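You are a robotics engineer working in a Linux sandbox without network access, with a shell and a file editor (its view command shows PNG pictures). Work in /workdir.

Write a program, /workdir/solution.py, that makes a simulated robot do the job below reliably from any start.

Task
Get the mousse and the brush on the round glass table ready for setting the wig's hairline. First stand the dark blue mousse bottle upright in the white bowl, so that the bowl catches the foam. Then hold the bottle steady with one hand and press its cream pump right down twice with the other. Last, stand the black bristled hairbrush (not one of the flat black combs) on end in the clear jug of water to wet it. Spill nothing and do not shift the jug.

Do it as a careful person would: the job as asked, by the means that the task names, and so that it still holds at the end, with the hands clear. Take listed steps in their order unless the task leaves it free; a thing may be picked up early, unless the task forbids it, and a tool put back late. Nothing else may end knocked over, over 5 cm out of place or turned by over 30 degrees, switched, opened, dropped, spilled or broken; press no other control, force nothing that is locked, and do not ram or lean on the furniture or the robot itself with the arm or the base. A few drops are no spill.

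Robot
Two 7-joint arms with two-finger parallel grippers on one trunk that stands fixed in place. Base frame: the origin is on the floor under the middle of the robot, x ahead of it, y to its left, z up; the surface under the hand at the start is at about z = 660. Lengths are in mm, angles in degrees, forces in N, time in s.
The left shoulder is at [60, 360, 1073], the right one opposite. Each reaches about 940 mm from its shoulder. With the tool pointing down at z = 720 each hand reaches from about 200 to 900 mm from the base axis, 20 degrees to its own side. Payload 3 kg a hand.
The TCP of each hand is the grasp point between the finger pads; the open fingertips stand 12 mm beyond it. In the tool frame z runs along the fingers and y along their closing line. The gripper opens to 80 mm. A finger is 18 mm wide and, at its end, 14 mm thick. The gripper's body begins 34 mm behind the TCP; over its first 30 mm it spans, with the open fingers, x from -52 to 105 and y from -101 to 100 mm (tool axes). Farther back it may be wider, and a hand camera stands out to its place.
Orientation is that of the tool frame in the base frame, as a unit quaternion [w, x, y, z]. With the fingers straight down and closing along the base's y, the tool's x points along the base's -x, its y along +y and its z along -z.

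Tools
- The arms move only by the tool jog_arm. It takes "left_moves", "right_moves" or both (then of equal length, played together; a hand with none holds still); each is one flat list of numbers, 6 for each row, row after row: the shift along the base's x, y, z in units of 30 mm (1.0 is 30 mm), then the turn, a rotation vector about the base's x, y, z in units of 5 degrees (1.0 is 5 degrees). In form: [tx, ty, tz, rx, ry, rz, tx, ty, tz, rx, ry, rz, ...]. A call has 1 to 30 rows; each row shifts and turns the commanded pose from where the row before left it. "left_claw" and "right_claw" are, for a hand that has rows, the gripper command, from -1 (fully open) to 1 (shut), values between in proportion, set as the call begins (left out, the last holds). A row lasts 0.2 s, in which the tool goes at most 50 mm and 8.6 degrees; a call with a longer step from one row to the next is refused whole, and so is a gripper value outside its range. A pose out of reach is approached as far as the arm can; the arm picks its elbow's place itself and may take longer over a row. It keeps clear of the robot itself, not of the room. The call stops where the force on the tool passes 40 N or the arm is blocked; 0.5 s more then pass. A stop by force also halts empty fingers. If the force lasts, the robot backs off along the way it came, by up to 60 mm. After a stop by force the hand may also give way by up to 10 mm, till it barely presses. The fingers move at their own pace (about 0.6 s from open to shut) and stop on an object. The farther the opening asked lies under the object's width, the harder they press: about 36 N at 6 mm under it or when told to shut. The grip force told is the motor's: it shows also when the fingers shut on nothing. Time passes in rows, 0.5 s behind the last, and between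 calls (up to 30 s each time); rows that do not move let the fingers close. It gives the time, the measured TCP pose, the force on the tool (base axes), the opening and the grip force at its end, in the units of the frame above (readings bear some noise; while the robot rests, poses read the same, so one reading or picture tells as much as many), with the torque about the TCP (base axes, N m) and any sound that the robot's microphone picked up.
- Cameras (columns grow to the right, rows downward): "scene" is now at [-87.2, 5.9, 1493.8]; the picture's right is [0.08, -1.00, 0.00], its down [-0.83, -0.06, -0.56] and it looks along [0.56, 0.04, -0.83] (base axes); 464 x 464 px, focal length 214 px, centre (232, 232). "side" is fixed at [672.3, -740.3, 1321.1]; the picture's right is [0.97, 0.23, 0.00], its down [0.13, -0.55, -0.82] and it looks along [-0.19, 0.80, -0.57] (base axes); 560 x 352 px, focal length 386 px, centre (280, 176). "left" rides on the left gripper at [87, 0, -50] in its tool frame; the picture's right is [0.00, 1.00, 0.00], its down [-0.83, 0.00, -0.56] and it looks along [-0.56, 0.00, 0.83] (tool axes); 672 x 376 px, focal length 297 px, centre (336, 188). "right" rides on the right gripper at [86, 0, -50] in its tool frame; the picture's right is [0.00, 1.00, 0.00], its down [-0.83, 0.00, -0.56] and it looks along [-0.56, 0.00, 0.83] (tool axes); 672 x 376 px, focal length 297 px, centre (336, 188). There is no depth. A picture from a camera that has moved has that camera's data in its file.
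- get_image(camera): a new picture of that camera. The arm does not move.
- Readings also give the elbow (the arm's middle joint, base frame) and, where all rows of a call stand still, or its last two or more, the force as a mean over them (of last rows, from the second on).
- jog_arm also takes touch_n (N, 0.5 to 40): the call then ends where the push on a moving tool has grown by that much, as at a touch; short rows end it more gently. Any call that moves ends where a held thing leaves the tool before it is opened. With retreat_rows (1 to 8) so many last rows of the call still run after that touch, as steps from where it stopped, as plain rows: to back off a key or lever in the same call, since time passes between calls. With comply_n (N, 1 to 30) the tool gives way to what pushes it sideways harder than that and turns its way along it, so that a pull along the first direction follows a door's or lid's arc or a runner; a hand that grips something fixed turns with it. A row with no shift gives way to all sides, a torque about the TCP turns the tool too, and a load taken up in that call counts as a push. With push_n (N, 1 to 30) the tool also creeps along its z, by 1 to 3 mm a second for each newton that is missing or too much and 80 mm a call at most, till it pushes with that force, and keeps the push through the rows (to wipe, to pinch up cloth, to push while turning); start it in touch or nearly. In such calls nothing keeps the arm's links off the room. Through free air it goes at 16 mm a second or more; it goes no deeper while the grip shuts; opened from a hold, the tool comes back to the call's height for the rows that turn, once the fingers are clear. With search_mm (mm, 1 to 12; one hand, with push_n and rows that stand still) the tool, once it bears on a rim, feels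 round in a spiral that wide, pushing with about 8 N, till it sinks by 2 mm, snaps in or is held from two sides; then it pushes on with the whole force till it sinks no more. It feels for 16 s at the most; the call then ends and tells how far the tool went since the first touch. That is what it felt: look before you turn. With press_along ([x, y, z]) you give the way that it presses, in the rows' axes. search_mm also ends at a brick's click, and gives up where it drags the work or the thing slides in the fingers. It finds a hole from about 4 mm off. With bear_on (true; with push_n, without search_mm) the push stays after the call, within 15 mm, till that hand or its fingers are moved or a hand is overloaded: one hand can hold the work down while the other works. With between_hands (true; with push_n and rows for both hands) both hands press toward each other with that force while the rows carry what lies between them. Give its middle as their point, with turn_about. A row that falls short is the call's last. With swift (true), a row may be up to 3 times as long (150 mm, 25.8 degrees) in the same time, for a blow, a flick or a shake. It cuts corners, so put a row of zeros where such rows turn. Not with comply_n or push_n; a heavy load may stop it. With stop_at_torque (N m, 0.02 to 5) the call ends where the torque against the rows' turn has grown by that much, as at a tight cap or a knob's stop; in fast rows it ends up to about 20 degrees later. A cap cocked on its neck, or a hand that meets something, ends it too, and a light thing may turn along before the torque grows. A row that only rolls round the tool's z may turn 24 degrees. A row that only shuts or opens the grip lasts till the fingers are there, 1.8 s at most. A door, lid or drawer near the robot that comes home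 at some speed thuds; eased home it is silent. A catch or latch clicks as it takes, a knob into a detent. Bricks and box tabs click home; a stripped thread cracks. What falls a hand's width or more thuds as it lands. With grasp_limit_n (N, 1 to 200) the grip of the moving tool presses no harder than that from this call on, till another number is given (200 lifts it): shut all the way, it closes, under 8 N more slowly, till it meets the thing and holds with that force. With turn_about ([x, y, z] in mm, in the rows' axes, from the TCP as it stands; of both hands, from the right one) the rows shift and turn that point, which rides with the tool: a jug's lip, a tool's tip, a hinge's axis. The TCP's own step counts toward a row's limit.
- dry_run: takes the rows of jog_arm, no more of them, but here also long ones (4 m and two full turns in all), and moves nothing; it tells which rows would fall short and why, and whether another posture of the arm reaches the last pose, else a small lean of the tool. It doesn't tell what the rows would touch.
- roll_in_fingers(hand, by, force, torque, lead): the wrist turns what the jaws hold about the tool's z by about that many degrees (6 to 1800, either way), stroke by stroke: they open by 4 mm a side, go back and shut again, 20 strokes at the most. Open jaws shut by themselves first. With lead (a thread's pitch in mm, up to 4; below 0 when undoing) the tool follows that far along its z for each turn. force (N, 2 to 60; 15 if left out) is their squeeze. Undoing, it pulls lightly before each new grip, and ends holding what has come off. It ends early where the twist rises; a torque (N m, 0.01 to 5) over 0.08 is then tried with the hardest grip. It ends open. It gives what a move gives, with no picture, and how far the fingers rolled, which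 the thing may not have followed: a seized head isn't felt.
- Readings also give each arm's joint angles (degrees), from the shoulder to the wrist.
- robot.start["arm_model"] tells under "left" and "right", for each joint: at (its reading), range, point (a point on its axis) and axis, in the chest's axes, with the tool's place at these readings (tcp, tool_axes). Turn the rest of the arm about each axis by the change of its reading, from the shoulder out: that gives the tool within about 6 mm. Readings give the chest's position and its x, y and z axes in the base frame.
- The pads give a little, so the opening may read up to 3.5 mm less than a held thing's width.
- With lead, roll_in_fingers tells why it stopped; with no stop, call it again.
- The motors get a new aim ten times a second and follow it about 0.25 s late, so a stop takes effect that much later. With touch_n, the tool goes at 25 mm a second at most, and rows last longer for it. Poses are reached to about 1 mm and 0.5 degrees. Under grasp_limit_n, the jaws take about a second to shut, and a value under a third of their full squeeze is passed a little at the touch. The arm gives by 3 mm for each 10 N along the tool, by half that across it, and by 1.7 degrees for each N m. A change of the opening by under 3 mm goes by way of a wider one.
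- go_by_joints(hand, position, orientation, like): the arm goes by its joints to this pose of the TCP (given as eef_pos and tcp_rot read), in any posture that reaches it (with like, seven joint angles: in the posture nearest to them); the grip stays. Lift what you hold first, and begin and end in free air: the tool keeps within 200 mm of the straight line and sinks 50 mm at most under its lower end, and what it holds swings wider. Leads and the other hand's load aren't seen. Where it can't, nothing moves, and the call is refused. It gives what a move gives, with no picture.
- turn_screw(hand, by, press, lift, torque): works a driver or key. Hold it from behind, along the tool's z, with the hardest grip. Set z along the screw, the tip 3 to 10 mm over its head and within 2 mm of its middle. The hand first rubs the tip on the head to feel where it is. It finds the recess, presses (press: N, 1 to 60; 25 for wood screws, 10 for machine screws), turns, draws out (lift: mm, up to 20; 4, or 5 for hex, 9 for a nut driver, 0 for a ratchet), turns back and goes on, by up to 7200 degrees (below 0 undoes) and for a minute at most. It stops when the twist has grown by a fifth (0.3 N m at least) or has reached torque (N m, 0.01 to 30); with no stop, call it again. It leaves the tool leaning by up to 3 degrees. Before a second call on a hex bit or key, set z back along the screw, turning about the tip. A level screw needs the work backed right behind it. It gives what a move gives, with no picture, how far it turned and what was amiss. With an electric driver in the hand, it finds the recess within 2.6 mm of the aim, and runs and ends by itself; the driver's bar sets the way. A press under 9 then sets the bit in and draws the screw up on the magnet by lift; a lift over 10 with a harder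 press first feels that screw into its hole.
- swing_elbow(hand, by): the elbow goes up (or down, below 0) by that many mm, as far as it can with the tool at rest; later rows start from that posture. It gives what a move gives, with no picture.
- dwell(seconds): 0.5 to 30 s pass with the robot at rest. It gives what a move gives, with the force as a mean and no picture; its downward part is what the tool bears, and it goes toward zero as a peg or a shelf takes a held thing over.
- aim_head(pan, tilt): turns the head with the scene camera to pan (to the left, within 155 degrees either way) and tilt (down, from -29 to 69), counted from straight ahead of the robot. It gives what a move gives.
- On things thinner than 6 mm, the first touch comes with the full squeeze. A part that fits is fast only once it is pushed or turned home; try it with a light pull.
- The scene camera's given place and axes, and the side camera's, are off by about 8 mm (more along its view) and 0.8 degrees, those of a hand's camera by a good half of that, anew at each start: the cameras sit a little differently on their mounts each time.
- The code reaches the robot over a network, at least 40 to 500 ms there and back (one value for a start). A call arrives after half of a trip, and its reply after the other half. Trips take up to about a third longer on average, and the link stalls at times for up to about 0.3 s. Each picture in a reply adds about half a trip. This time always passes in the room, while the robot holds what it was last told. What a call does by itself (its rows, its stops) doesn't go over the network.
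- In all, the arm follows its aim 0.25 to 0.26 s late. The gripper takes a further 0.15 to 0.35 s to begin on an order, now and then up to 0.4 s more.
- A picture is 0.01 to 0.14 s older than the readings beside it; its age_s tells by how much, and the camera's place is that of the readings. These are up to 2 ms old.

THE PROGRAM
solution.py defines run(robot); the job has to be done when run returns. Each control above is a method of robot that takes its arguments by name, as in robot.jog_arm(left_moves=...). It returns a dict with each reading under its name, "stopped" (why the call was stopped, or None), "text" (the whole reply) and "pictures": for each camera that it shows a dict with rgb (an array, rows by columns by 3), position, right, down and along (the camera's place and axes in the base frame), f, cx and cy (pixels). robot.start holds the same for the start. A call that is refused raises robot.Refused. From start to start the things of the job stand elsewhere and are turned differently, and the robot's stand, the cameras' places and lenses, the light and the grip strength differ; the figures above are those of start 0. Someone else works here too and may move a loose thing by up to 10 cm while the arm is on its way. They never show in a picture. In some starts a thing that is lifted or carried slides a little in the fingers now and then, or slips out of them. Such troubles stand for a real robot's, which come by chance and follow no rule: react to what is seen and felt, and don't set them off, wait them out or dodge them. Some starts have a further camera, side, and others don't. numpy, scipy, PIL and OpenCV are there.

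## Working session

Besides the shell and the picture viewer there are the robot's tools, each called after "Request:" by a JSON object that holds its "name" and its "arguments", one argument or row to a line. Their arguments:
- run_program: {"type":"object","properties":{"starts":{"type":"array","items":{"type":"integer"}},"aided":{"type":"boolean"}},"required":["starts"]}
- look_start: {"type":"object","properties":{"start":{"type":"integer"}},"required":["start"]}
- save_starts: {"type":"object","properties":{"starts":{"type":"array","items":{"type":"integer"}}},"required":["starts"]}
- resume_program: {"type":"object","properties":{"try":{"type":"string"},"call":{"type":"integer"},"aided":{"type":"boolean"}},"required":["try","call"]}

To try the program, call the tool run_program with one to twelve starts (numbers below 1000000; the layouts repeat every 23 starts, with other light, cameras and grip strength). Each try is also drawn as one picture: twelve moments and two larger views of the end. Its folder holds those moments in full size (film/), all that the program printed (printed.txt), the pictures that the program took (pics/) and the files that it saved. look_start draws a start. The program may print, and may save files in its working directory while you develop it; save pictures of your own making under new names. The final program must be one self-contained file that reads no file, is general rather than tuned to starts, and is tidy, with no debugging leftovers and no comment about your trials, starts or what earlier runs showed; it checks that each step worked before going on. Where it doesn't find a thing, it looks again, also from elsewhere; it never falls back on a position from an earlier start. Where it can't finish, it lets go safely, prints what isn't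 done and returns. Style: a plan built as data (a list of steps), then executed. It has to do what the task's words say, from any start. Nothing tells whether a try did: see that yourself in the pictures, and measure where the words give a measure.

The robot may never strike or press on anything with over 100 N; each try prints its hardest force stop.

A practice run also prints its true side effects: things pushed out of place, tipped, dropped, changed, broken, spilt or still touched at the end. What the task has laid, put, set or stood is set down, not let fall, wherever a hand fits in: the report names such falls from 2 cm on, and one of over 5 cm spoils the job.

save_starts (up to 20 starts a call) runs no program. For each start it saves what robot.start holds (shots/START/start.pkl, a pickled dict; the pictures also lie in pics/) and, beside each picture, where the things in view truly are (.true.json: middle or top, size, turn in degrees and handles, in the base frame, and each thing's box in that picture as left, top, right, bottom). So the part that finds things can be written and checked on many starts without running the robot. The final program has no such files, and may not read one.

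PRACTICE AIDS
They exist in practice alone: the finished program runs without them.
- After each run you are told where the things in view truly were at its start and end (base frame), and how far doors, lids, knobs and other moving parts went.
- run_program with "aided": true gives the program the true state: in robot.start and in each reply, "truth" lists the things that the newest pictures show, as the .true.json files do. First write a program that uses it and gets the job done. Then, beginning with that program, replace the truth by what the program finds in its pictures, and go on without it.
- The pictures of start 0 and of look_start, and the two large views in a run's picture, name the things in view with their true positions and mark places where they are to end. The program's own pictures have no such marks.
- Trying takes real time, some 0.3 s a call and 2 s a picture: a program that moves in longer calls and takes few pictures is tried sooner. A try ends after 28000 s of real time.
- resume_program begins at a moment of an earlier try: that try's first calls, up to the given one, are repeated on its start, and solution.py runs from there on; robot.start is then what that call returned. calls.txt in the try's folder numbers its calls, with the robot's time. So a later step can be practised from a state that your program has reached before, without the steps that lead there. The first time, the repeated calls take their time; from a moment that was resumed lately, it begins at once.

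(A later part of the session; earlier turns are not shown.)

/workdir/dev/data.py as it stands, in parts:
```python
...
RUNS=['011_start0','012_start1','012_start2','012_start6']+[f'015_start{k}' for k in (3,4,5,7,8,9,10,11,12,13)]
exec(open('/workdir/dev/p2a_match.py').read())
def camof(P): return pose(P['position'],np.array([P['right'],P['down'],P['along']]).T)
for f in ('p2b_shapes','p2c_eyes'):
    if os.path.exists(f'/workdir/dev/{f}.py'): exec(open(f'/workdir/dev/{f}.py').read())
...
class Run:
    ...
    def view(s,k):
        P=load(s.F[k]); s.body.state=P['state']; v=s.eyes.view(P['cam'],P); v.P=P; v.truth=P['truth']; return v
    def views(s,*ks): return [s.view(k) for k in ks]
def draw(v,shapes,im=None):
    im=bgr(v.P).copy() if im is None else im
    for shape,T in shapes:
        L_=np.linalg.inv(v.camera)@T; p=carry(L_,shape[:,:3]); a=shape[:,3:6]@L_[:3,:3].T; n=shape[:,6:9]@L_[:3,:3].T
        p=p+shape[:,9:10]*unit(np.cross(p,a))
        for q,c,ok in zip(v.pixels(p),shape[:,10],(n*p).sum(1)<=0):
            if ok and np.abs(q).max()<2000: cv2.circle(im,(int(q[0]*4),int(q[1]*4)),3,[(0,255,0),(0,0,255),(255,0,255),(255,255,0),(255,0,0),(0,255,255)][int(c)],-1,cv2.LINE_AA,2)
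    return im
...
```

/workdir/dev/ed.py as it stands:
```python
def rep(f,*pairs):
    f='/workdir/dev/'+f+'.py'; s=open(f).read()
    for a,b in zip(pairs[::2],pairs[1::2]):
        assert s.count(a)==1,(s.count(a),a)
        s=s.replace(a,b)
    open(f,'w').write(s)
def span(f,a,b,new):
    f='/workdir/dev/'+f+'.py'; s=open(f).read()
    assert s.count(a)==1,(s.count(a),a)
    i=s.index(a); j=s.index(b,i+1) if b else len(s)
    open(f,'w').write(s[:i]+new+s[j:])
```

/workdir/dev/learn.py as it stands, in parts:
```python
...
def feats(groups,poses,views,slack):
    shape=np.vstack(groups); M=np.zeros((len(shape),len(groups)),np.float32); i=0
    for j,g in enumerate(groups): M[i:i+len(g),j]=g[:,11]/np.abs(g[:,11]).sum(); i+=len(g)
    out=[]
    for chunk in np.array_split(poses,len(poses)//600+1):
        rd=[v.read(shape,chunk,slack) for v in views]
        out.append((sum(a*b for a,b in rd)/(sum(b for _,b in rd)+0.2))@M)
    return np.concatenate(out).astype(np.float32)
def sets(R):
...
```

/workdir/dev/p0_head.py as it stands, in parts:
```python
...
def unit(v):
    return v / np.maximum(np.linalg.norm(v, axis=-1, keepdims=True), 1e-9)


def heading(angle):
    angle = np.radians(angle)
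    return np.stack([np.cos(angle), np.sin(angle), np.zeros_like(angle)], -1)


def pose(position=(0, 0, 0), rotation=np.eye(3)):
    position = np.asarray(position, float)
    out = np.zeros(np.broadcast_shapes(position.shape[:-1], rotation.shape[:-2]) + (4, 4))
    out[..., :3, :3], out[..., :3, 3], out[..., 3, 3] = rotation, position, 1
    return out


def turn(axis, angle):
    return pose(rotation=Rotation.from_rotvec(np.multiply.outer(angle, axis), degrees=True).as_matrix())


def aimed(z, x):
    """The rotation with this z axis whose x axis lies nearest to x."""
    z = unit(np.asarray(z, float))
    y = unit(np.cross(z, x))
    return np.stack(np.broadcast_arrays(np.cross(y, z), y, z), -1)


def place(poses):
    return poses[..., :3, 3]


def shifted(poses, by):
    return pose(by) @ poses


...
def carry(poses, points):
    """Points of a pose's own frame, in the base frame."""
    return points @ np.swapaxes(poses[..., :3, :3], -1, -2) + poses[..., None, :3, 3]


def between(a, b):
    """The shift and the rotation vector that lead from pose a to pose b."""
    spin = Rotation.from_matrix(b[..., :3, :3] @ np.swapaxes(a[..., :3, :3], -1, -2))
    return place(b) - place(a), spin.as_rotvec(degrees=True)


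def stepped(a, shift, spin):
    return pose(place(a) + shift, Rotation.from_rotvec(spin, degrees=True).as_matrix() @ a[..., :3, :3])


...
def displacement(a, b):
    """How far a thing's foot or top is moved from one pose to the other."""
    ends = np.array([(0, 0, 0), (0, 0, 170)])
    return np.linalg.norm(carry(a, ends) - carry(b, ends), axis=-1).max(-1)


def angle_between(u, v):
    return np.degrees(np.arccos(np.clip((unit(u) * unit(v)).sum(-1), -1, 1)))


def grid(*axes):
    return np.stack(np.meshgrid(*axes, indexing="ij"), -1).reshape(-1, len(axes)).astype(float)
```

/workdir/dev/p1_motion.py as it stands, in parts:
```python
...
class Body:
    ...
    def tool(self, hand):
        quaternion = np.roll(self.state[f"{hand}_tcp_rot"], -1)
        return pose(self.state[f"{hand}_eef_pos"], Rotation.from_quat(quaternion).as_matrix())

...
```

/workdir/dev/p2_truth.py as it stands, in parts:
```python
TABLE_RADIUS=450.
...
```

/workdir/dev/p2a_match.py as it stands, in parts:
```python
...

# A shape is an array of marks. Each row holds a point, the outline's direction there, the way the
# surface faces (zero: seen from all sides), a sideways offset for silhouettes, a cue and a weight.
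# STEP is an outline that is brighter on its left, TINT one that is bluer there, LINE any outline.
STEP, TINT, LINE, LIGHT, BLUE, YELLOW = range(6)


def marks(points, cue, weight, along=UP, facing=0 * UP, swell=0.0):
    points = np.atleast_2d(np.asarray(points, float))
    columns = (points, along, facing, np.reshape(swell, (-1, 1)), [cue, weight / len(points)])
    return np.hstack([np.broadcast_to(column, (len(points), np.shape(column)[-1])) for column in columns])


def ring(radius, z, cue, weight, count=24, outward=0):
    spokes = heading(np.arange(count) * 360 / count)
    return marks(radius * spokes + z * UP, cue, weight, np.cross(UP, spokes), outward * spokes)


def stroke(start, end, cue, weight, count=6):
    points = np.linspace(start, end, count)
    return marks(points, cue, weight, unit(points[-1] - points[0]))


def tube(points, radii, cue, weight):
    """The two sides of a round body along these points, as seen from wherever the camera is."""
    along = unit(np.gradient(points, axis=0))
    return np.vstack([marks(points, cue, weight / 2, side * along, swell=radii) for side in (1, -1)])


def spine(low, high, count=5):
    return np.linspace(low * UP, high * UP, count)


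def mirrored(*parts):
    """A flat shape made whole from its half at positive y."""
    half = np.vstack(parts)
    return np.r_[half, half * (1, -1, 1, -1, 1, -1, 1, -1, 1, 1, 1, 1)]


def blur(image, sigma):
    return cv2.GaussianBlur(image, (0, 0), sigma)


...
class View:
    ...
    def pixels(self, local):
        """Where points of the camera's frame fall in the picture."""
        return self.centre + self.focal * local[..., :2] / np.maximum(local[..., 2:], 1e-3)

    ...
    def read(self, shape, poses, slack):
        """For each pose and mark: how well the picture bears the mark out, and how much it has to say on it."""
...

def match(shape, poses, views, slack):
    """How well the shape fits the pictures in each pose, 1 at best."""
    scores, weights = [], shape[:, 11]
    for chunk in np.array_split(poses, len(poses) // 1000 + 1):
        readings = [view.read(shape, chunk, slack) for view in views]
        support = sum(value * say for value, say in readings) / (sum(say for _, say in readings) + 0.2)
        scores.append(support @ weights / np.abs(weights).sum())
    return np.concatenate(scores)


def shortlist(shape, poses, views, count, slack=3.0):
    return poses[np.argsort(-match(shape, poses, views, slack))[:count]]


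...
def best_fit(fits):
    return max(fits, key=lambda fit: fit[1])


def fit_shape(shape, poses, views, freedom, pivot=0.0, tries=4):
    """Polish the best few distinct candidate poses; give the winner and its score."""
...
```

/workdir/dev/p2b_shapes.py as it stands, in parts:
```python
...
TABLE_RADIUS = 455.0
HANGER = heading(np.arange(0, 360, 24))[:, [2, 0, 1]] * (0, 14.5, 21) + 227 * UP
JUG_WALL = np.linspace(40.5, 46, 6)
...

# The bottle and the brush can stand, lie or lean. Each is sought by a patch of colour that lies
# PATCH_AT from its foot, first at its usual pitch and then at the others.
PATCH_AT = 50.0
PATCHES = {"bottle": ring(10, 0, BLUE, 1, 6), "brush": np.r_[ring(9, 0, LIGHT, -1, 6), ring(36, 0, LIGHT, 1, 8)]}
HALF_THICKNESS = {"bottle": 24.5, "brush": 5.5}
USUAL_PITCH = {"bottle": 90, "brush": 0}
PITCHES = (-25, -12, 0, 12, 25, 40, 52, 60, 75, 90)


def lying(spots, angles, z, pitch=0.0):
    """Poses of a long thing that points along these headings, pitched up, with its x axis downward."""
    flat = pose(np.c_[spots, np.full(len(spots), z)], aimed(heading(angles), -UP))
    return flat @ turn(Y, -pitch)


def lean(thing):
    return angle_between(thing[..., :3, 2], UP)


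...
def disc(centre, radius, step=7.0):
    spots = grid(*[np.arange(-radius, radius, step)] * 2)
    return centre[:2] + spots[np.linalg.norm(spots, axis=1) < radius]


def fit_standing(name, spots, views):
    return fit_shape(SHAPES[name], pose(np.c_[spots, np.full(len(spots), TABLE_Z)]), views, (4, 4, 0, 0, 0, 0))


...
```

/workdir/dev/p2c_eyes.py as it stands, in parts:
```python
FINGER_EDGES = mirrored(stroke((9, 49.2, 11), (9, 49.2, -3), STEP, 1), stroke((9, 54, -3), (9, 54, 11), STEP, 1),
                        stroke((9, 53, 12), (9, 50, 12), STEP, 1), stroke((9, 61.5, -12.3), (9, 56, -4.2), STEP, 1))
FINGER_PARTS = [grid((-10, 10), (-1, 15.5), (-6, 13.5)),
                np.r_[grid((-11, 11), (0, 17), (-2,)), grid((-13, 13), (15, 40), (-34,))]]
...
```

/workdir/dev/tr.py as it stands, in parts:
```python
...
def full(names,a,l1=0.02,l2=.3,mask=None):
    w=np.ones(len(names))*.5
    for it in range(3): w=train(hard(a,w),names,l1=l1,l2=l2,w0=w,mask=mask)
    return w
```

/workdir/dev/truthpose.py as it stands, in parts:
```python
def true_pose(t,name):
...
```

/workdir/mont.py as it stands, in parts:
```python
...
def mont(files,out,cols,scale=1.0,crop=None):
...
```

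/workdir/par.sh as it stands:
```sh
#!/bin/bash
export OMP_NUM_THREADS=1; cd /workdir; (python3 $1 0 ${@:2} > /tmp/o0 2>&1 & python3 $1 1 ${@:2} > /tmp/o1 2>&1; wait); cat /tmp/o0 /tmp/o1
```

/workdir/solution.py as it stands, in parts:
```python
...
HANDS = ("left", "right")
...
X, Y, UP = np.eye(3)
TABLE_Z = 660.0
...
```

View /workdir/v/m.png

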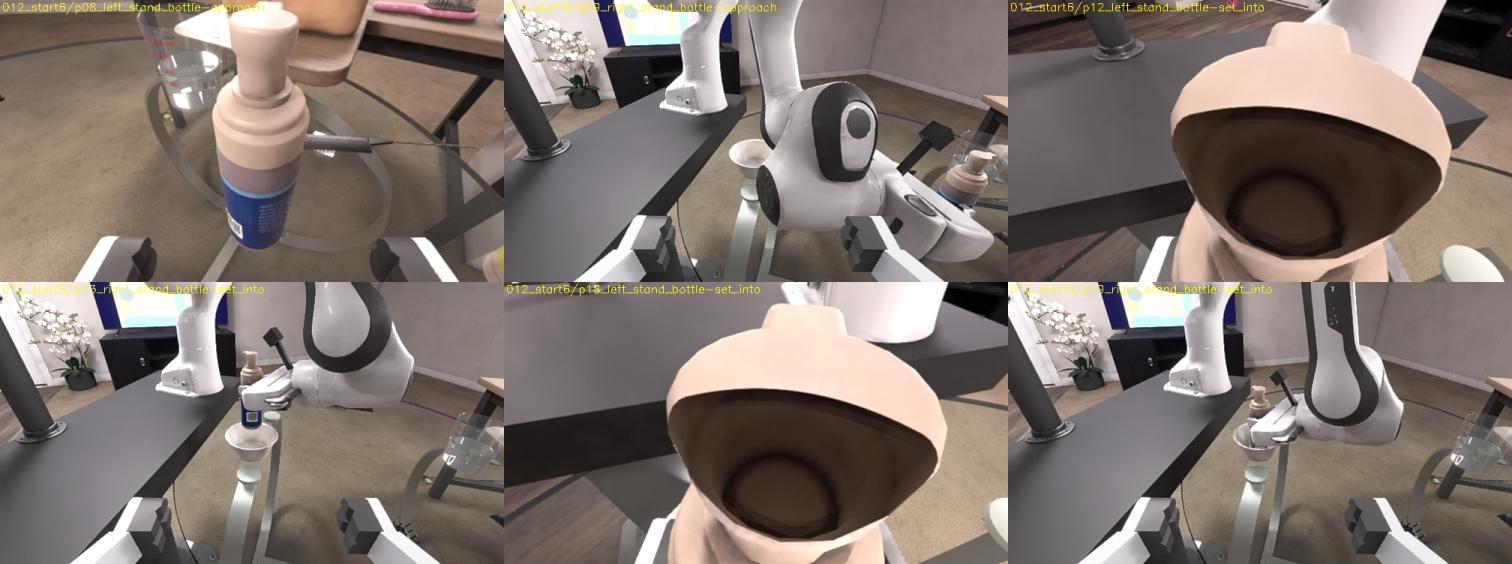

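```bash
cd /workdir/dev && python3 - <<'E'
from ed import *
span('p2b_shapes','HANGER = heading','# The bottle and the brush can stand','''HANGER = heading(np.arange(0, 360, 24))[:, [2, 0, 1]] * (0, 14.5, 21) + 224 * UP
JUG_WALL = np.linspace(40.3, 46.2, 8)
SHAPES = {name: np.vstack(parts) for name, parts in {
    "table": [cued(ring(TABLE_RADIUS, -4, 90), line=1)],
    "wax stick": [*(cued(ring(23, z, 8, NEAR), yellow=1) for z in (25, 45, 65)),
                  cued(tube(spine(10, 95), 23), step=1), cued(ring(19, 104, 12, FAR), step=2)],
    "bowl": [cued(ring(65, 56), step=2.7, tint=3.5, line=4), cued(ring(60, 55), step=-0.7, line=1.2),
             cued(ring(62, 55, 12), light=1.7), cued(ring(44, 3, side=NEAR), line=3)],
    "jug": [cued(ring(47, 113), line=1.5), cued(ring(41, 53, side=NEAR), tint=2), cued(ring(41, 53, side=FAR), step=1.2),
            cued(ring(40, 1, side=NEAR), step=1.3, tint=4.8, line=0.7),
            cued(tube(spine(5, 46, 4), JUG_WALL[:4]), step=1.4, tint=1.3, line=1.3),
            cued(tube(spine(59, 100, 4), JUG_WALL[4:]), tint=2.5)],
    "bottle": [cued(ring(24.5, 5, 16, NEAR), tint=1.5, line=1.3), cued(tube(spine(8, 112, 8), 24.5), line=3.3),
               *(cued(ring(24, z, 8, NEAR), blue=0.7) for z in (18, 48, 80)),
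               cued(ring(24.5, 118, 16, NEAR), tint=-1), cued(tube(spine(120, 134, 3), 23.5), step=1.8, tint=-1.3),
               cued(ring(23, 136, 16, FAR), line=1.5), cued(tube(spine(153, 170, 3), 11.5), line=2.3),
               cued(ring(12, 173, 16, FAR), step=2, line=1.8), cued(ring(6, 173, 3), light=1.4)],
    "brush": [cued(tube(spine(10, 100, 6) - 6 * X, 17), step=-0.5, tint=1.3),
              cued(plate((16.5, 104), (16.5, 8), 6), tint=5, line=1.6),
              cued(plate((8.5, 121), (14.5, 111), 3), tint=4, line=2.6), cued(plate((9, 1), (3, 1), 2), line=3.2),
              cued(tube(spine(128, 196, 6), np.linspace(6.5, 8, 6)), step=-0.7, tint=0.6, line=0.8),
              cued(tube(HANGER, 5.3), step=-0.7, tint=2.8, line=2.4),
              cued(marks(np.r_[HANGER[::2], spine(10, 190, 7)]), light=-2)],
}.items()}
NOZZLE = np.r_[cued(tube(np.linspace((14, 0, 168), (20, 0, 168), 3), 4), step=1, line=0.5),
               cued(marks([(16, 0, 169), (19, 0, 169)]), light=1),
               cued(marks([(14, 11, 169), (14, -11, 169), (26, 0, 169)]), light=-0.7)]
LEAST_MATCH = {"table": 0.2, "wax stick": 0.35, "bowl": 0.27, "jug": 0.27, "bottle": 0.27, "brush": 0.3}

''')
rep('p2b_shapes','''PATCHES = {"bottle": ring(10, 0, BLUE, 1, 6), "brush": np.r_[ring(9, 0, LIGHT, -1, 6), ring(36, 0, LIGHT, 1, 8)]}''',
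'''PATCHES = {"bottle": cued(ring(10, 0, 6), blue=1),
           "brush": np.r_[cued(ring(9, 0, 6), light=-1), cued(ring(36, 0, 8), light=1), cued(ring(19, 0, 12), tint=2)]}''')
span('p2a_match','# A shape is an array','def blur(','''# A shape is an array of marks. Each row holds a point, the outline's direction there, the way the
# surface faces (zero: seen from all sides), a sideways offset for silhouettes, a cue and a weight.
# A step is an outline that is brighter on its left, a tint one that is bluer there, a line any outline.
CUES = ("step", "tint", "line", "light", "blue", "yellow")
NEAR, FAR = 1, -1


def marks(points, along=UP, facing=0 * UP, swell=0.0):
    columns = (points, along, facing, np.reshape(swell, (-1, 1)))
    return np.hstack([np.broadcast_to(column, (len(points), np.shape(column)[-1])) for column in columns])


def cued(outline, **weights):
    return np.vstack([np.c_[outline, np.tile((CUES.index(cue), weight / len(outline)), (len(outline), 1))]
                      for cue, weight in weights.items()])


def ring(radius, z, count=24, side=0):
    spokes = heading(np.arange(count) * 360 / count)
    return marks(radius * spokes + z * UP, np.cross(UP, spokes), side * spokes)


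def tube(points, radii):
    """The two sides of a round body along these points, as seen from wherever the camera is."""
    along = unit(np.gradient(points, axis=0))
    return np.vstack([marks(points, side * along, swell=radii) for side in (1, -1)])


def plate(start, end, count=6, x=0.0):
    """An edge, given by its y and z, of a plate that is the same on both sides of y = 0 and on both faces."""
    points = np.linspace((x, *start), (x, *end), count)
    return np.vstack([marks(points * (1, side, 1), side * face * unit(points[1] - points[0]) * (1, side, 1), -face * X)
                      for side, face in product((1, -1), repeat=2)])


def spine(low, high, count=5):
    return np.linspace(low * UP, high * UP, count)


''')
span('p2a_match','def match(','def shortlist','''def match(shape, poses, views, slack):
    """How well the part of the shape that is in sight fits the pictures, for each pose."""
    scores, weights = [], shape[:, 11]
    whole = np.abs(weights) @ (1 - np.linalg.norm(shape[:, 6:9], axis=1) / 2)
    for chunk in np.array_split(poses, len(poses) * len(shape) // 100_000 + 1):
        readings = [view.read(shape, chunk, slack) for view in views]
        support, says = sum(value * say for value, say in readings), sum(say for _, say in readings)
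        scores.append(support / (says + 0.2) @ weights / (says / (says + 0.2) @ np.abs(weights) + 0.25 * whole))
    return np.concatenate(scores)


''')
span('p2c_eyes','FINGER_EDGES = ','FINGER_PARTS','''FINGER_EDGES = cued(np.vstack([plate(*edge, x=9) for edge in (
    ((49.2, -3), (49.2, 11)), ((54, 11), (54, -3)), ((50, 12), (53, 12)), ((56, -4.2), (61.5, -12.3)))]), step=1)
''')
E
cd ..; cat > /tmp/t.py <<'E'
exec(open('/workdir/dev/learn.py').read())
for r in RUNS[:3]:
    R=Run(r,False); R2=Run(r); print([(place(R.eyes.errors[h]),place(R2.eyes.errors[h])) for h in HANDS])
print({n:len(s) for n,s in SHAPES.items()})
vs=R2.views(*range(6))
for n,s in SHAPES.items():
    T=true_pose(vs[-1].truth,n); print(n,match(s,T[None],vs,.8)*100)
print(feats([cued(plate((16.5, 104), (16.5, 8), 6), tint=5),cued(plate((9, 1), (3, 1), 2), tint=3.2)],T[None],vs,.8))
E
python3 /tmp/t.py
```

```text
[(array([ 4.9, -0.6,  4. ]), array([ 4.9, -0.6,  4. ])), (array([-2.6,  2.9,  1.3]), array([-2.6,  2.9,  1.3]))]
[(array([ 4.3, -1.8,  3.7]), array([ 4.3, -1.8,  3.7])), (array([-4.8, -1.1,  4.9]), array([-4.8, -1.1,  4.9]))]
[(array([ 1.2,  0.3, -3.3]), array([ 1.2,  0.3, -3.3])), (array([ 6.1,  2.6, -5.2]), array([ 6.1,  2.6, -5.2]))]
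{'table': 90, 'wax stick': 46, 'bowl': 156, 'jug': 176, 'bottle': 157, 'brush': 245}
table [43.3]
wax stick [60.1]
bowl [50.3]
jug [42.8]
bottle [53.4]
brush [49.9]
[[0.4 0.4]]
```

```bash
cd /workdir/dev && python3 - <<'E'
from ed import *
span('p2b_shapes','def fit_standing',None,'''def fit_standing(name, views, spots):
    return fit_shape(SHAPES[name], pose(np.c_[spots, np.full(len(spots), TABLE_Z)]), views, (4, 4, 0, 0, 0, 0))


def fit_freely(name, views, poses):
    """A fit with all freedom; it has to be clearly better than one in the usual attitude to win."""
    thing, score = fit_shape(SHAPES[name], poses, views, (5, 5, 5, 3, 3, 20 * (name == "brush")), 100, tries=3)
    return thing, 0.88 * score


def rod_candidates(name, views, spots, pitch):
    z = TABLE_Z + np.abs(heading(pitch)) @ (HALF_THICKNESS[name], PATCH_AT if pitch > 0 else 2 * PATCH_AT, 0)
    patches = shortlist(PATCHES[name], pose(np.c_[spots, np.full(len(spots), z)]), views, 200)
    spots, angles = patches[:, :2, 3], np.arange(0, 360, 5 / max(np.cos(np.radians(pitch)), 0.01))
    poses = lying(np.repeat(spots, len(angles), 0), np.tile(angles, len(spots)), z, pitch) @ pose(-PATCH_AT * UP)
    return shortlist(SHAPES[name][::5], poses, views, 800)


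def fit_rod(name, views, spots, hints):
    pitch, freedom = USUAL_ATTITUDE[name]
    fits = [fit_shape(SHAPES[name], rod_candidates(name, views, spots, pitch), views, freedom, 100)]
    fits += [fit_shape(SHAPES[name], hints, views, freedom, 100)] if len(hints) == 1 else []
    fits += [fit_freely(name, views, poses) for poses in (best_fit(fits)[0][None], hints) if len(poses)]
    if best_fit(fits)[1] < 1.3 * LEAST_MATCH[name]:
        fits += [fit_freely(name, views, rod_candidates(name, views, spots, pitch)) for pitch in PITCHES]
    return best_fit(fits)


def find(name, views, spots, hints=()):
    """The pose of a thing that is at one of the spots or near one of the hinted poses, or None."""
    thing, score = fit_rod(name, views, spots, hints) if name in PATCHES else fit_standing(name, views, spots)
    return thing if score > LEAST_MATCH[name] else None


def find_held(name, views, expected, grip_height):
    """The pose of a thing between the fingers, where it can slide and swivel, or None."""
    start = expected @ stepped(pose(grip_height * UP), *np.hsplit(SLIDES, 2)) @ pose(-grip_height * UP)
    thing, score = fit_shape(SHAPES[name], start, views, (2, 0.7, 3, 0.5, 2, 0), grip_height, tries=2)
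    return thing if score > 0.8 * LEAST_MATCH[name] else None


def nozzle_direction(views, bottle):
    return shortlist(NOZZLE, bottle @ turn(UP, np.arange(0, 360, 10)), views, 1, slack=0.8)[0, :3, 0]


def dark_spots(views, spots):
    """Points of the table on which something black lies."""
    points = np.c_[spots, np.full(len(spots), TABLE_Z + 3)]
    return points[match(cued(ring(1, 0, 2), light=-1), pose(points), views, 0.8) > 0.4]
''')
rep('p2b_shapes','USUAL_PITCH = {"bottle": 90, "brush": 0}','USUAL_ATTITUDE = {"bottle": (90, (4, 4, 2, 0, 0, 0)), "brush": (0, (0, 4, 5, 2, 0, 0))}  # pitch, freedom',
'52, 60, 75, 90)\n','52, 60, 75, 90)\nSLIDES = grid((-4, 0, 4), (0,), np.arange(-24, 13, 4), (0,), np.arange(-20, 21, 4), (0,))\n')
E
cd ..; cat > /tmp/e1.py <<'E'
exec(open('/workdir/dev/learn.py').read())
def fit(n,vs,sp,h=()): return fit_rod(n,vs,sp,h) if n in PATCHES else fit_standing(n,vs,sp)
w=grid(np.arange(0,360,10),(8,20,27,34),(0,45,90,135))
INJUG=pose(61*UP)@turn(UP,w[:,0])@turn(Y,w[:,1])@turn(UP,w[:,2])@pose(-48*UP)
for r in RUNS[int(sys.argv[1])::2]:
    R=Run(r); S=[x for x in sets(R) if 'survey' in x[1]]
    for k,t,ks in (S[0],S[1],S[-1]):
        vs=R.views(*ks); o=f'{r[9:]}:{k}'; t=time.time()
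        tab=true_pose(vs[-1].truth,'table'); sp=disc(place(tab),TABLE_RADIUS+10); sp=sp[sp[:,0]<tab[0,3]+320]
        for n in ('wax stick','bowl','jug','bottle','brush'):
            T=true_pose(vs[-1].truth,n)
            A,a=fit(n,vs,sp,true_pose(vs[-1].truth,'jug')@INJUG if n=='brush' else ())
            o+=f' |{n[:3]} {displacement(A,T):.0f} {a*100:.0f}'
            if k==0:
                A2,a=fit(n,vs,sp[np.linalg.norm(sp-place(T@pose(100*UP))[:2],axis=1)>(150 if n=='brush' else 90)]); o+=f'/{a*100:.0f}'
            if n=='bottle': o+=f" nz{angle_between(nozzle_direction(vs,A),heading(vs[-1].truth['foam mousse bottle']['yaw']-90)):.0f}"
        print(o,round(time.time()-t),flush=True)
E
time ./par.sh /tmp/e1.py
```

```text
Still running in the background as job /tmp/bash_jobs.1000/03052166887b (pid 3424).
```

```bash
cat /tmp/o0 /tmp/o1; kill -- -$(cat /tmp/bash_jobs.1000/03052166887b/pid)
```

```text
0:0 |wax 2 63/19 |bow 2 57/13 |jug 3 55/17 |bot 2 53/17 nz9 |bru 3 48/30 55
0:24 |wax 2 62 |bow 1 51 |jug 2 53 |bot 1 42 nz6 |bru 3 54 11
0:24 |wax 2 62 |bow 1 51 |jug 2 53 |bot 1 42 nz6 |bru 3 54 12
2:0 |wax 2 62/21 |bow 0 50/12 |jug 2 46/15 |bot 1 54/17 nz3 |bru 2 51/37 53
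2:24 |wax 3 61 |bow 1 49 |jug 3 46 |bot 1 43 nz8 |bru 2 51 11
2:54 |wax 2 62 |bow 0 49 |jug 2 43 |bot 1 45 nz8 |bru 499 39 31
3:0 |wax 2 65/21 |bow 1 58/9 |jug 1 43/15 |bot 1 52/18 nz9 |bru 4 52/30 53
3:24 |wax 2 65 |bow 1 52 |jug 2 47 |bot 2 40 nz8 |bru 3 55 11
3:84 |wax 2 65 |bow 0 53 |jug 1 50 |bot 2 41 nz8 |bru 2 56 12
5:0 |wax 4 63/20 |bow 3 62/11 |jug 6 53/19 |bot 3 51/17 nz10 |bru 4 42/35 55
5:24 |wax 4 63 |bow 3 57 |jug 6 52 |bot 2 47 nz10 |bru 4 50 11
5:54 |wax 4 63 |bow 3 58 |jug 5 50 |bot 2 46 nz10 |bru 723 36 32
Traceback (most recent call last):
  File "/tmp/e1.py", line 7, in <module>
    for k,t,ks in (S[0],S[1],S[-1]):
                        ~^^^
IndexError: list index out of range
1:0 |wax 2 66/20 |bow 2 58/13 |jug 1 50/18 |bot 1 51/20 nz5 |bru 3 47/34 55
1:24 |wax 1 66 |bow 2 49 |jug 1 52 |bot 2 43 nz15 |bru 2 47 11
1:64 |wax 1 66 |bow 2 51 |jug 1 50 |bot 1 40 nz15 |bru 614 32 35
6:0 |wax 1 64/22 |bow 1 57/13 |jug 2 45/20 |bot 1 50/20 nz0 |bru 3 55/33 53
6:24 |wax 2 65 |bow 2 50 |jug 2 52 |bot 1 45 nz5 |bru 3 55 10
6:74 |wax 1 66 |bow 1 50 |jug 2 50 |bot 1 44 nz5 |bru 635 34 32
4:0 |wax 4 63/22 |bow 3 61/12 |jug 5 56/24 |bot 4 47/23 nz9 |bru 4 46/30 55
4:24 |wax 4 63 |bow 3 57 |jug 5 55 |bot 3 42 nz1 |bru 5 47 12
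4:64 |wax 5 62 |bow 3 54 |jug 6 52 |bot 3 42 nz1 |bru 475 30 35
7:0 |wax 2 67/19 |bow 1 62/12 |jug 1 55/21 |bot 1 53/30 nz11 |bru 2 51/30 53
7:24 |wax 2 67 |bow 2 57 |jug 1 57 |bot 1 43 nz11 |bru 2 56 10
7:64 |wax 2 67 |bow 2 57 |jug 1 55 |bot 2 43 nz11 |bru 1 39 33
9:0 |wax 1 67/19 |bow 0 57/12 |jug 2 54/21 |bot 2 55/32 nz5 |bru 3 54/30 53
9:24 |wax 0 67 |bow 1 54 |jug 2 55 |bot 1 44 nz4 |bru 1 57 11
9:54 |wax 0 68 |bow 1 54 |jug 2 53 |bot 1 43 nz4 |bru 684 36 36
11:0 |wax 1 59/20 |bow 1 54/12 |jug 1 54/17 |bot 2 49/19 nz0 |bru 2 49/35 56
11:24 |wax 1 63 |bow 1 57 |jug 1 53 |bot 1 46 nz8 |bru 2 51 11
```

```bash
cd /workdir && cat > /tmp/t.py <<'E'
exec(open('/workdir/dev/learn.py').read())
w=grid(np.arange(0,360,10),(8,20,27,34),(0,45,90,135))
INJUG=pose(61*UP)@turn(UP,w[:,0])@turn(Y,w[:,1])@turn(UP,w[:,2])@pose(-48*UP)
ims=[]
for r,k in (('012_start2',54),('015_start5',54),('015_start4',64),('012_start1',64)):
    R=Run(r); vs=R.views(*range(k,k+6)); T=true_pose(vs[-1].truth,'brush'); J=true_pose(vs[-1].truth,'jug')
    A,a=fit_freely('brush',vs,J@INJUG); B,b=fit_freely('brush',vs,T@turn(UP,np.arange(0,360,15)))
    tab=true_pose(vs[-1].truth,'table'); sp=disc(place(tab),TABLE_RADIUS+10); sp=sp[sp[:,0]<tab[0,3]+320]
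    C,c=fit_shape(SHAPES['brush'],rod_candidates('brush',vs,sp,0),vs,(0,4,5,2,0,0),100)
    print(r,displacement(A,T),a,displacement(B,T),b,place(np.linalg.inv(T)@J@pose(61*UP)),angle_between(B[:3,0],T[:3,0]),c,place(C)-place(tab),C[:3,2])
    for v in vs:
        u=v.pixels(carry(np.linalg.inv(v.camera)@T,110*UP[None]))[0]
        ims.append(cv2.getRectSubPix(bgr(v.P),(240,240),tuple(map(float,u.clip(-100,800)))))
mont(ims,'v/m.png',6,1)
E
python3 /tmp/t.py
```

```text
012_start2 139.17316030322317 0.3871116748354366 24.65565833360399 0.20945029128045 [66.9 -0.7 83.4] 129.6956233201339 0.38306048590525066 [-228.4  390.1    5.5] [1.  0.2 0. ]
015_start5 5.8049230628556545 0.32162063876896946 5.829476037946652 0.32331971019067873 [-0.7 -0.5 40.9] 5.425655724442082 0.27348764505855067 [-33.1 458.2   5.5] [-0.9 -0.4  0. ]
015_start4 18.104367668186185 0.21908267630521983 10.644814161739985 0.23734888019809697 [-2.4  1.3 41.8] 9.385170939084073 0.28378450983246084 [-16.6 441.4   5.5] [-1.  -0.3  0. ]
012_start1 141.63425351464318 0.31186727941010745 12.503853078481516 0.04078654997337136 [67.6 -0.1 83.9] 120.1064306797188 0.2765816726112665 [-62.1 428.9   5.5] [-0.9 -0.3  0. ]
```

View /workdir/v/m.png

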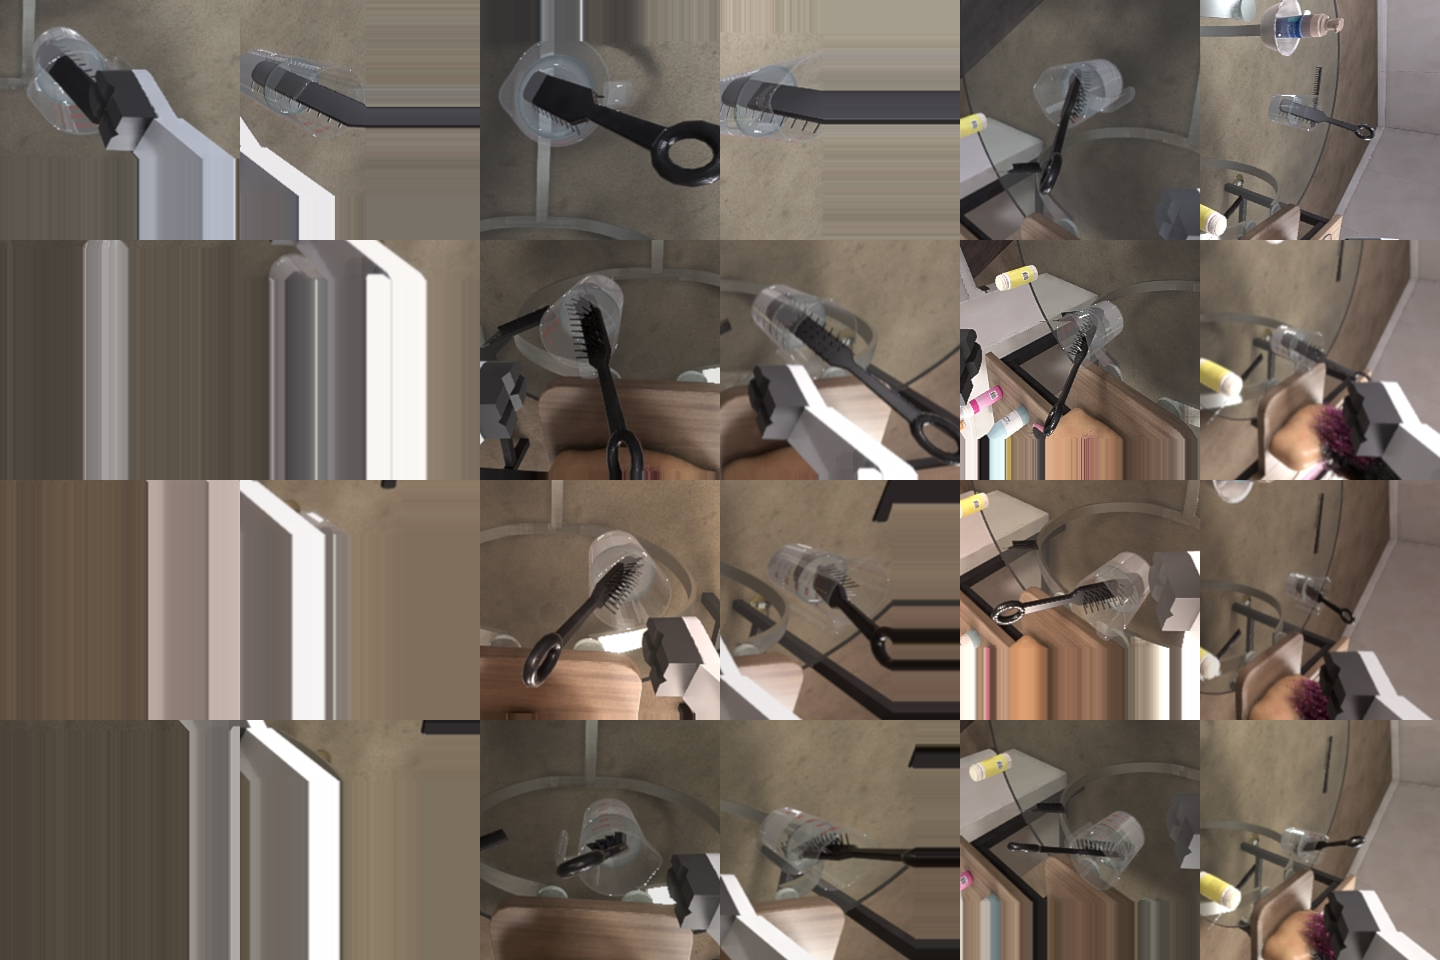

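```bash
cd /workdir && cat > /tmp/e2.py <<'E'
exec(open('/workdir/dev/learn.py').read())
w=grid(np.arange(0,360,6),(8,20,26,31,35),(0,45,90,135))
INJUG=pose(61*UP)@turn(UP,w[:,0])@turn(Y,w[:,1])@turn(UP,w[:,2])@pose(-42*UP)
HG=np.r_[cued(tube(HANGER, 5.3), step=-0.7, tint=2.8, line=2.4),cued(marks(HANGER[::2]), light=-1.2)]
WET=np.r_[HG,cued(tube(spine(128, 196, 6), np.linspace(6.5, 8, 6)), step=-2, tint=1, line=1.5),cued(tube(spine(40, 100, 4) - 6 * X, 17), step=-2),cued(marks(spine(50, 190, 7)), light=-3)]
for r in RUNS[int(sys.argv[1])::2]:
    R=Run(r); S=[x for x in sets(R) if 'survey' in x[1]]; o=r[9:]
    for k,t,ks in (S[0],S[-1]):
        vs=R.views(*ks); T=true_pose(vs[-1].truth,'brush'); J=true_pose(vs[-1].truth,'jug')
        A,a=fit_shape(WET,J@INJUG,vs,(4,4,6,2,2,20),100,3); o+=f' | {k} lean{lean(T):.0f} wet {a*100:.0f} z{A[2,3]:.0f} l{lean(A):.0f}'
        tab=true_pose(vs[-1].truth,'table'); sp=disc(place(tab),TABLE_RADIUS+10); sp=sp[sp[:,0]<tab[0,3]+320]
        d=np.linalg.norm(sp-place(T@pose(100*UP))[:2],axis=1)
        for s in ([sp[d<150]] if lean(T)>80 else [])+[sp[d>150]]:
            C,c=fit_shape(SHAPES['brush'],rod_candidates('brush',vs,s,0),vs,(0,4,5,2,0,0),100)
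            o+=f' {c*100:.0f}/{match(HG,C[None],vs,.8)[0]*100:.0f}'
    print(o,flush=True)
E
time ./par.sh /tmp/e2.py
```

```text
0 | 0 lean90 wet 28 z696 l19 48/40 27/16 | 24 lean90 wet 29 z696 l19 54/49 26/8
2 | 0 lean90 wet 6 z689 l34 51/32 34/13 | 54 lean32 wet 65 z690 l30 38/27
3 | 0 lean90 wet 7 z688 l16 52/47 24/15 | 84 lean90 wet 8 z696 l18 56/46 23/6
5 | 0 lean90 wet 29 z712 l12 42/32 28/22 | 54 lean31 wet 58 z686 l31 27/20
8 | 0 lean90 wet 19 z693 l27 46/29 31/23 | 0 lean90 wet 19 z693 l27 46/29 31/23
10 | 0 lean90 wet 11 z680 l26 41/27 30/25 | 74 lean31 wet 56 z683 l30 28/24
12 | 0 lean90 wet 8 z706 l32 45/28 30/22 | 54 lean31 wet 58 z685 l29 29/21
1 | 0 lean90 wet 7 z693 l40 47/27 25/20 | 64 lean32 wet 39 z682 l29 28/16
6 | 0 lean90 wet 11 z687 l22 55/46 31/24 | 74 lean33 wet 45 z683 l34 31/24
4 | 0 lean90 wet 14 z699 l34 46/27 27/16 | 64 lean30 wet 50 z682 l29 28/22
7 | 0 lean90 wet 9 z691 l24 51/49 24/7 | 64 lean30 wet 59 z680 l28 26/8
9 | 0 lean90 wet 15 z704 l20 54/54 27/8 | 54 lean31 wet 50 z684 l30 28/9
11 | 0 lean90 wet 12 z687 l34 49/29 33/21 | 54 lean31 wet 48 z682 l29 31/21
13 | 0 lean90 wet 13 z682 l10 47/32 26/7 | 74 lean32 wet 60 z682 l30 29/16
real	1m18.291s
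user	2m25.992s
sys	0m2.225s
```

```bash
cd /workdir && cat > /tmp/e3.py <<'E'
exec(open('/workdir/dev/learn.py').read())
def rod_grasp(short, height, pitch): return pose((-short, 0, height)) @ turn(Y, pitch) @ pose(rotation=aimed(X, UP))
def fit(n,vs,sp,h=()): return fit_rod(n,vs,sp,h) if n in PATCHES else fit_standing(n,vs,sp)
LEAST_MATCH.update(bottle=0,brush=0)
for r in RUNS[int(sys.argv[1])::2]:
    R=Run(r); o=r[9:]; t0=time.time()
    for k,t,ks in sets(R):
        n={'stand_bottle-approach':'bottle','pick_brush-approach':'brush','stand_bottle-set_into':'bowl','stand_brush-set_into':'jug'}.get(t)
        if not n: continue
        vs=R.views(*ks); T=true_pose(vs[-1].truth,n); wv=vs
        if 'set_into' in t:
            own=min(vs,key=lambda v:v.P['state'][v.hand+'_opening']); wv=[v for v in vs if v is not own]
        A,a=fit(n,wv,disc(place(T@pose(50*UP))+3,130),shifted(T,(2,2,0))[None])
        o+=f' {n[:3]}{k} {displacement(A,T):.0f}/{a*100:.0f}'
        if 'set_into' in t:
            m={'bowl':'bottle','jug':'brush'}[n]; h=103 if m=='bottle' else 185
            E=own.tool@np.linalg.inv(rod_grasp(2,103,12) if m=='bottle' else rod_grasp(9,185,6))
            B=find_held(m,vs,E,h); T=true_pose(vs[-1].truth,m)
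            o+=f'[{displacement(E,T):.0f}>{displacement(B,T):.0f}/{match(SHAPES[m],B[None],vs,.8)[0]*100:.0f}]'
    print(o,round(time.time()-t0),flush=True)
E
time ./par.sh /tmp/e3.py
```

```text
0 bot6 2/44 bot8 1/47 bow12 0/40[1>3/43] bow14 0/38[1>4/46] bow16 1/42[1>3/42] bow18 1/39[1>4/39] bru30 3/59 bru32 1/55 jug34 2/43[2>2/53] jug36 3/42[2>6/54] jug38 3/44[2>6/47] jug40 2/40[2>6/37] 7
2 bot6 2/55 bot8 1/58 bow12 0/40[2>2/40] bow14 1/38[1>3/43] bow16 1/41[1>3/43] bow18 1/38[2>2/38] bru30 2/58 bru32 2/42 bru40 1/50 bru42 2/43 jug44 2/33[17>37/42] jug46 2/33[18>37/40] jug48 3/31[17>37/38] jug50 3/32[17>19/30] 10
3 bot6 3/43 bot8 4/47 bow12 1/40[7>3/48] bow14 1/39[8>3/51] bow16 1/45[7>3/44] bow18 1/40[7>4/44] bru30 2/47 bru32 2/43 bru40 4/50 bru42 1/41 bru50 9/39 bru52 2/39 bru60 20/35 bru62 24/33 bru70 136/24 bru72 253/30 jug74 8/50[38>47/31] jug76 7/50[38>46/32] jug78 6/52[38>46/29] jug80 9/55[38>46/25] 17
5 bot6 3/45 bot8 4/45 bow12 5/47[1>4/45] bow14 4/46[0>4/45] bow16 5/48[0>4/45] bow18 5/39[1>4/40] bru30 3/57 bru32 2/40 bru40 2/45 bru42 2/45 jug44 4/44[1>7/52] jug46 5/43[2>5/52] jug48 4/44[1>9/48] jug50 6/43[1>13/34] 10
8 bot6 3/48 bot8 4/46 bow12 1/50[1>4/37] bow14 1/50[1>3/38] bow16 2/42[1>2/35] bow18 1/46[1>3/32] 2
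10 bot6 6/47 bot8 3/49 bow12 1/55[1>2/41] bow14 1/43[1>4/43] bow16 2/41[1>3/41] bow18 1/41[1>3/33] bru30 1/55 bru32 2/41 bru40 4/32 bru42 5/41 bru50 2/42 bru52 5/35 bru60 3/53 bru62 6/44 jug64 1/39[3>5/45] jug66 1/40[2>4/45] jug68 1/38[2>4/37] jug70 1/37[7>4/37] 14
12 bot6 4/49 bot8 3/47 bow12 3/48[2>6/36] bow14 3/47[2>4/38] bow16 4/46[2>5/34] bow18 4/42[2>4/34] bru30 2/52 bru32 2/40 bru40 3/48 bru42 2/47 jug44 7/42[1>6/46] jug46 7/41[1>8/47] jug48 7/40[1>6/50] jug50 13/39[1>20/38] 9
1 bot6 3/49 bot8 3/47 bow12 3/43[2>6/50] bow14 2/45[3>3/48] bow16 3/43[2>6/45] bow18 3/41[2>8/43] bru30 1/56 bru32 25/48 bru40 2/58 bru42 2/47 bru50 4/49 bru52 2/48 jug54 3/44[18>39/33] jug56 4/44[17>42/33] jug58 4/44[17>23/30] jug60 3/36[17>19/35] 11
6 bot6 6/46 bot8 2/43 bow12 2/45[2>6/32] bow14 2/44[1>6/31] bow16 2/46[2>4/29] bow18 3/42[1>33/27] bru30 3/45 bru32 1/49 bru40 3/46 bru42 2/45 bru50 2/48 bru52 2/46 bru60 3/45 bru62 3/41 jug64 2/45[25>51/39] jug66 2/45[25>48/39] jug68 2/43[25>39/36] jug70 3/44[26>59/25] 15
4 bot6 2/46 bot8 4/46 bow12 1/50[1>3/41] bow14 1/49[1>3/40] bow16 1/41[2>2/42] bow18 0/42[2>1/34] bru30 4/56 bru32 2/43 bru40 5/43 bru42 12/29 bru50 3/51 bru52 2/51 jug54 6/51[1>12/41] jug56 7/51[2>11/42] jug58 6/48[1>3/42] jug60 6/44[2>71/32] 12
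7 bot6 2/46 bot8 2/44 bow12 3/51[1>2/50] bow14 4/51[1>3/51] bow16 4/54[1>4/49] bow18 3/44[1>6/47] bru30 4/44 bru32 4/51 bru40 3/43 bru42 3/45 bru50 2/36 bru52 4/39 jug54 3/50[1>9/43] jug56 3/51[1>9/42] jug58 3/50[1>9/39] jug60 2/50[1>6/32] 12
9 bot6 1/55 bot8 2/51 bow12 2/42[1>2/45] bow14 2/42[2>1/47] bow16 1/46[2>1/48] bow18 2/39[2>2/43] bru30 2/52 bru32 2/49 bru40 3/51 bru42 2/48 jug44 4/46[1>3/57] jug46 4/46[1>3/57] jug48 5/47[1>4/54] jug50 5/45[1>8/37] 9
11 bot6 2/44 bot8 2/49 bow12 2/49[2>5/45] bow14 2/50[2>4/45] bow16 3/55[1>5/41] bow18 3/50[2>3/40] bru30 1/56 bru32 2/42 bru40 1/57 bru42 1/45 jug44 1/39[5>2/53] jug46 1/39[5>3/51] jug48 1/39[5>3/42] jug50 1/39[4>25/30] 10
13 bot6 1/50 bot8 0/50 bow12 2/49[6>3/50] bow14 1/49[6>2/50] bow16 2/50[6>3/47] bow18 2/47[7>2/43] bru30 2/50 bru32 1/41 bru40 2/49 bru42 1/42 bru50 1/54 bru52 3/50 bru60 4/37 bru62 2/46 jug64 2/57[7>7/45] jug66 2/56[7>8/43] jug68 2/56[7>9/36] jug70 2/54[5>3/33] 14
real	1m23.003s
user	2m27.524s
sys	0m2.921s
```

```bash
cd /workdir && cat > /tmp/t.py <<'E'
exec(open('/workdir/dev/learn.py').read())
def rod_grasp(short, height, pitch): return pose((-short, 0, height)) @ turn(Y, pitch) @ pose(rotation=aimed(X, UP))
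ims=[]
for r,k in (('015_start3',62),('015_start3',70),('015_start4',42)):
    R=Run(r); vs=R.views(k,k+1); T=true_pose(vs[-1].truth,'brush')
    A,a=fit_rod('brush',vs,disc(place(T@pose(50*UP))+3,130),shifted(T,(2,2,0))[None]); print(a,lean(A),A[2,3],lean(T),T[2,3],vs[-1].truth['vent brush'])
    v=min(vs,key=lambda v:np.linalg.norm(place(v.camera)-place(T))); ims.append(draw(v,[(SHAPES['brush'],A)]))
for r,k,h in (('012_start2',44,170),('012_start6',64,170),('015_start4',54,185)):
    R=Run(r); vs=R.views(k,k+1); own=min(vs,key=lambda v:v.P['state'][v.hand+'_opening'])
    E=own.tool@np.linalg.inv(rod_grasp(9,h,6)); B=find_held('brush',vs,E,h); print(place(np.linalg.inv(E)@B),between(E,B)[1])
    ims+=[draw(v,[(SHAPES['brush'],B)]) for v in vs]
mont(ims,'v/m.png',3,.8)
E
python3 /tmp/t.py
```

```text
0.41514701325857256 93.91529780375667 688.351525583283 90.0 668.0000013432068 {'name': 'vent brush', 'centre': [701.0, 260.0, 674.0], 'size': [255.0, 48.0, 27.0], 'yaw': -138.0, 'tilt': 180, 'foot_top_z': [660.0, 687.0]}
0.3611939233644117 94.37134146656444 686.0191795125401 90.0 668.000000705121 {'name': 'vent brush', 'centre': [696.0, 109.0, 674.0], 'size': [255.0, 48.0, 27.0], 'yaw': -151.0, 'tilt': 180, 'foot_top_z': [660.0, 687.0]}
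0.3710114943213352 40.28262573832688 660.1884112557935 90.0 665.000000705121 {'name': 'vent brush', 'centre': [617.0, -112.0, 671.0], 'size': [255.0, 48.0, 27.0], 'yaw': 151.0, 'tilt': 0, 'foot_top_z': [658.0, 685.0]}
[ 27.5  -3.2 -13.6] [-6.4  4.6 -0.1]
[ 36.5  -2.  -18.7] [-13.4  -3.   -0.1]
[12.2 -0.2  0.2] [-3.3 -0.1 -0. ]
```

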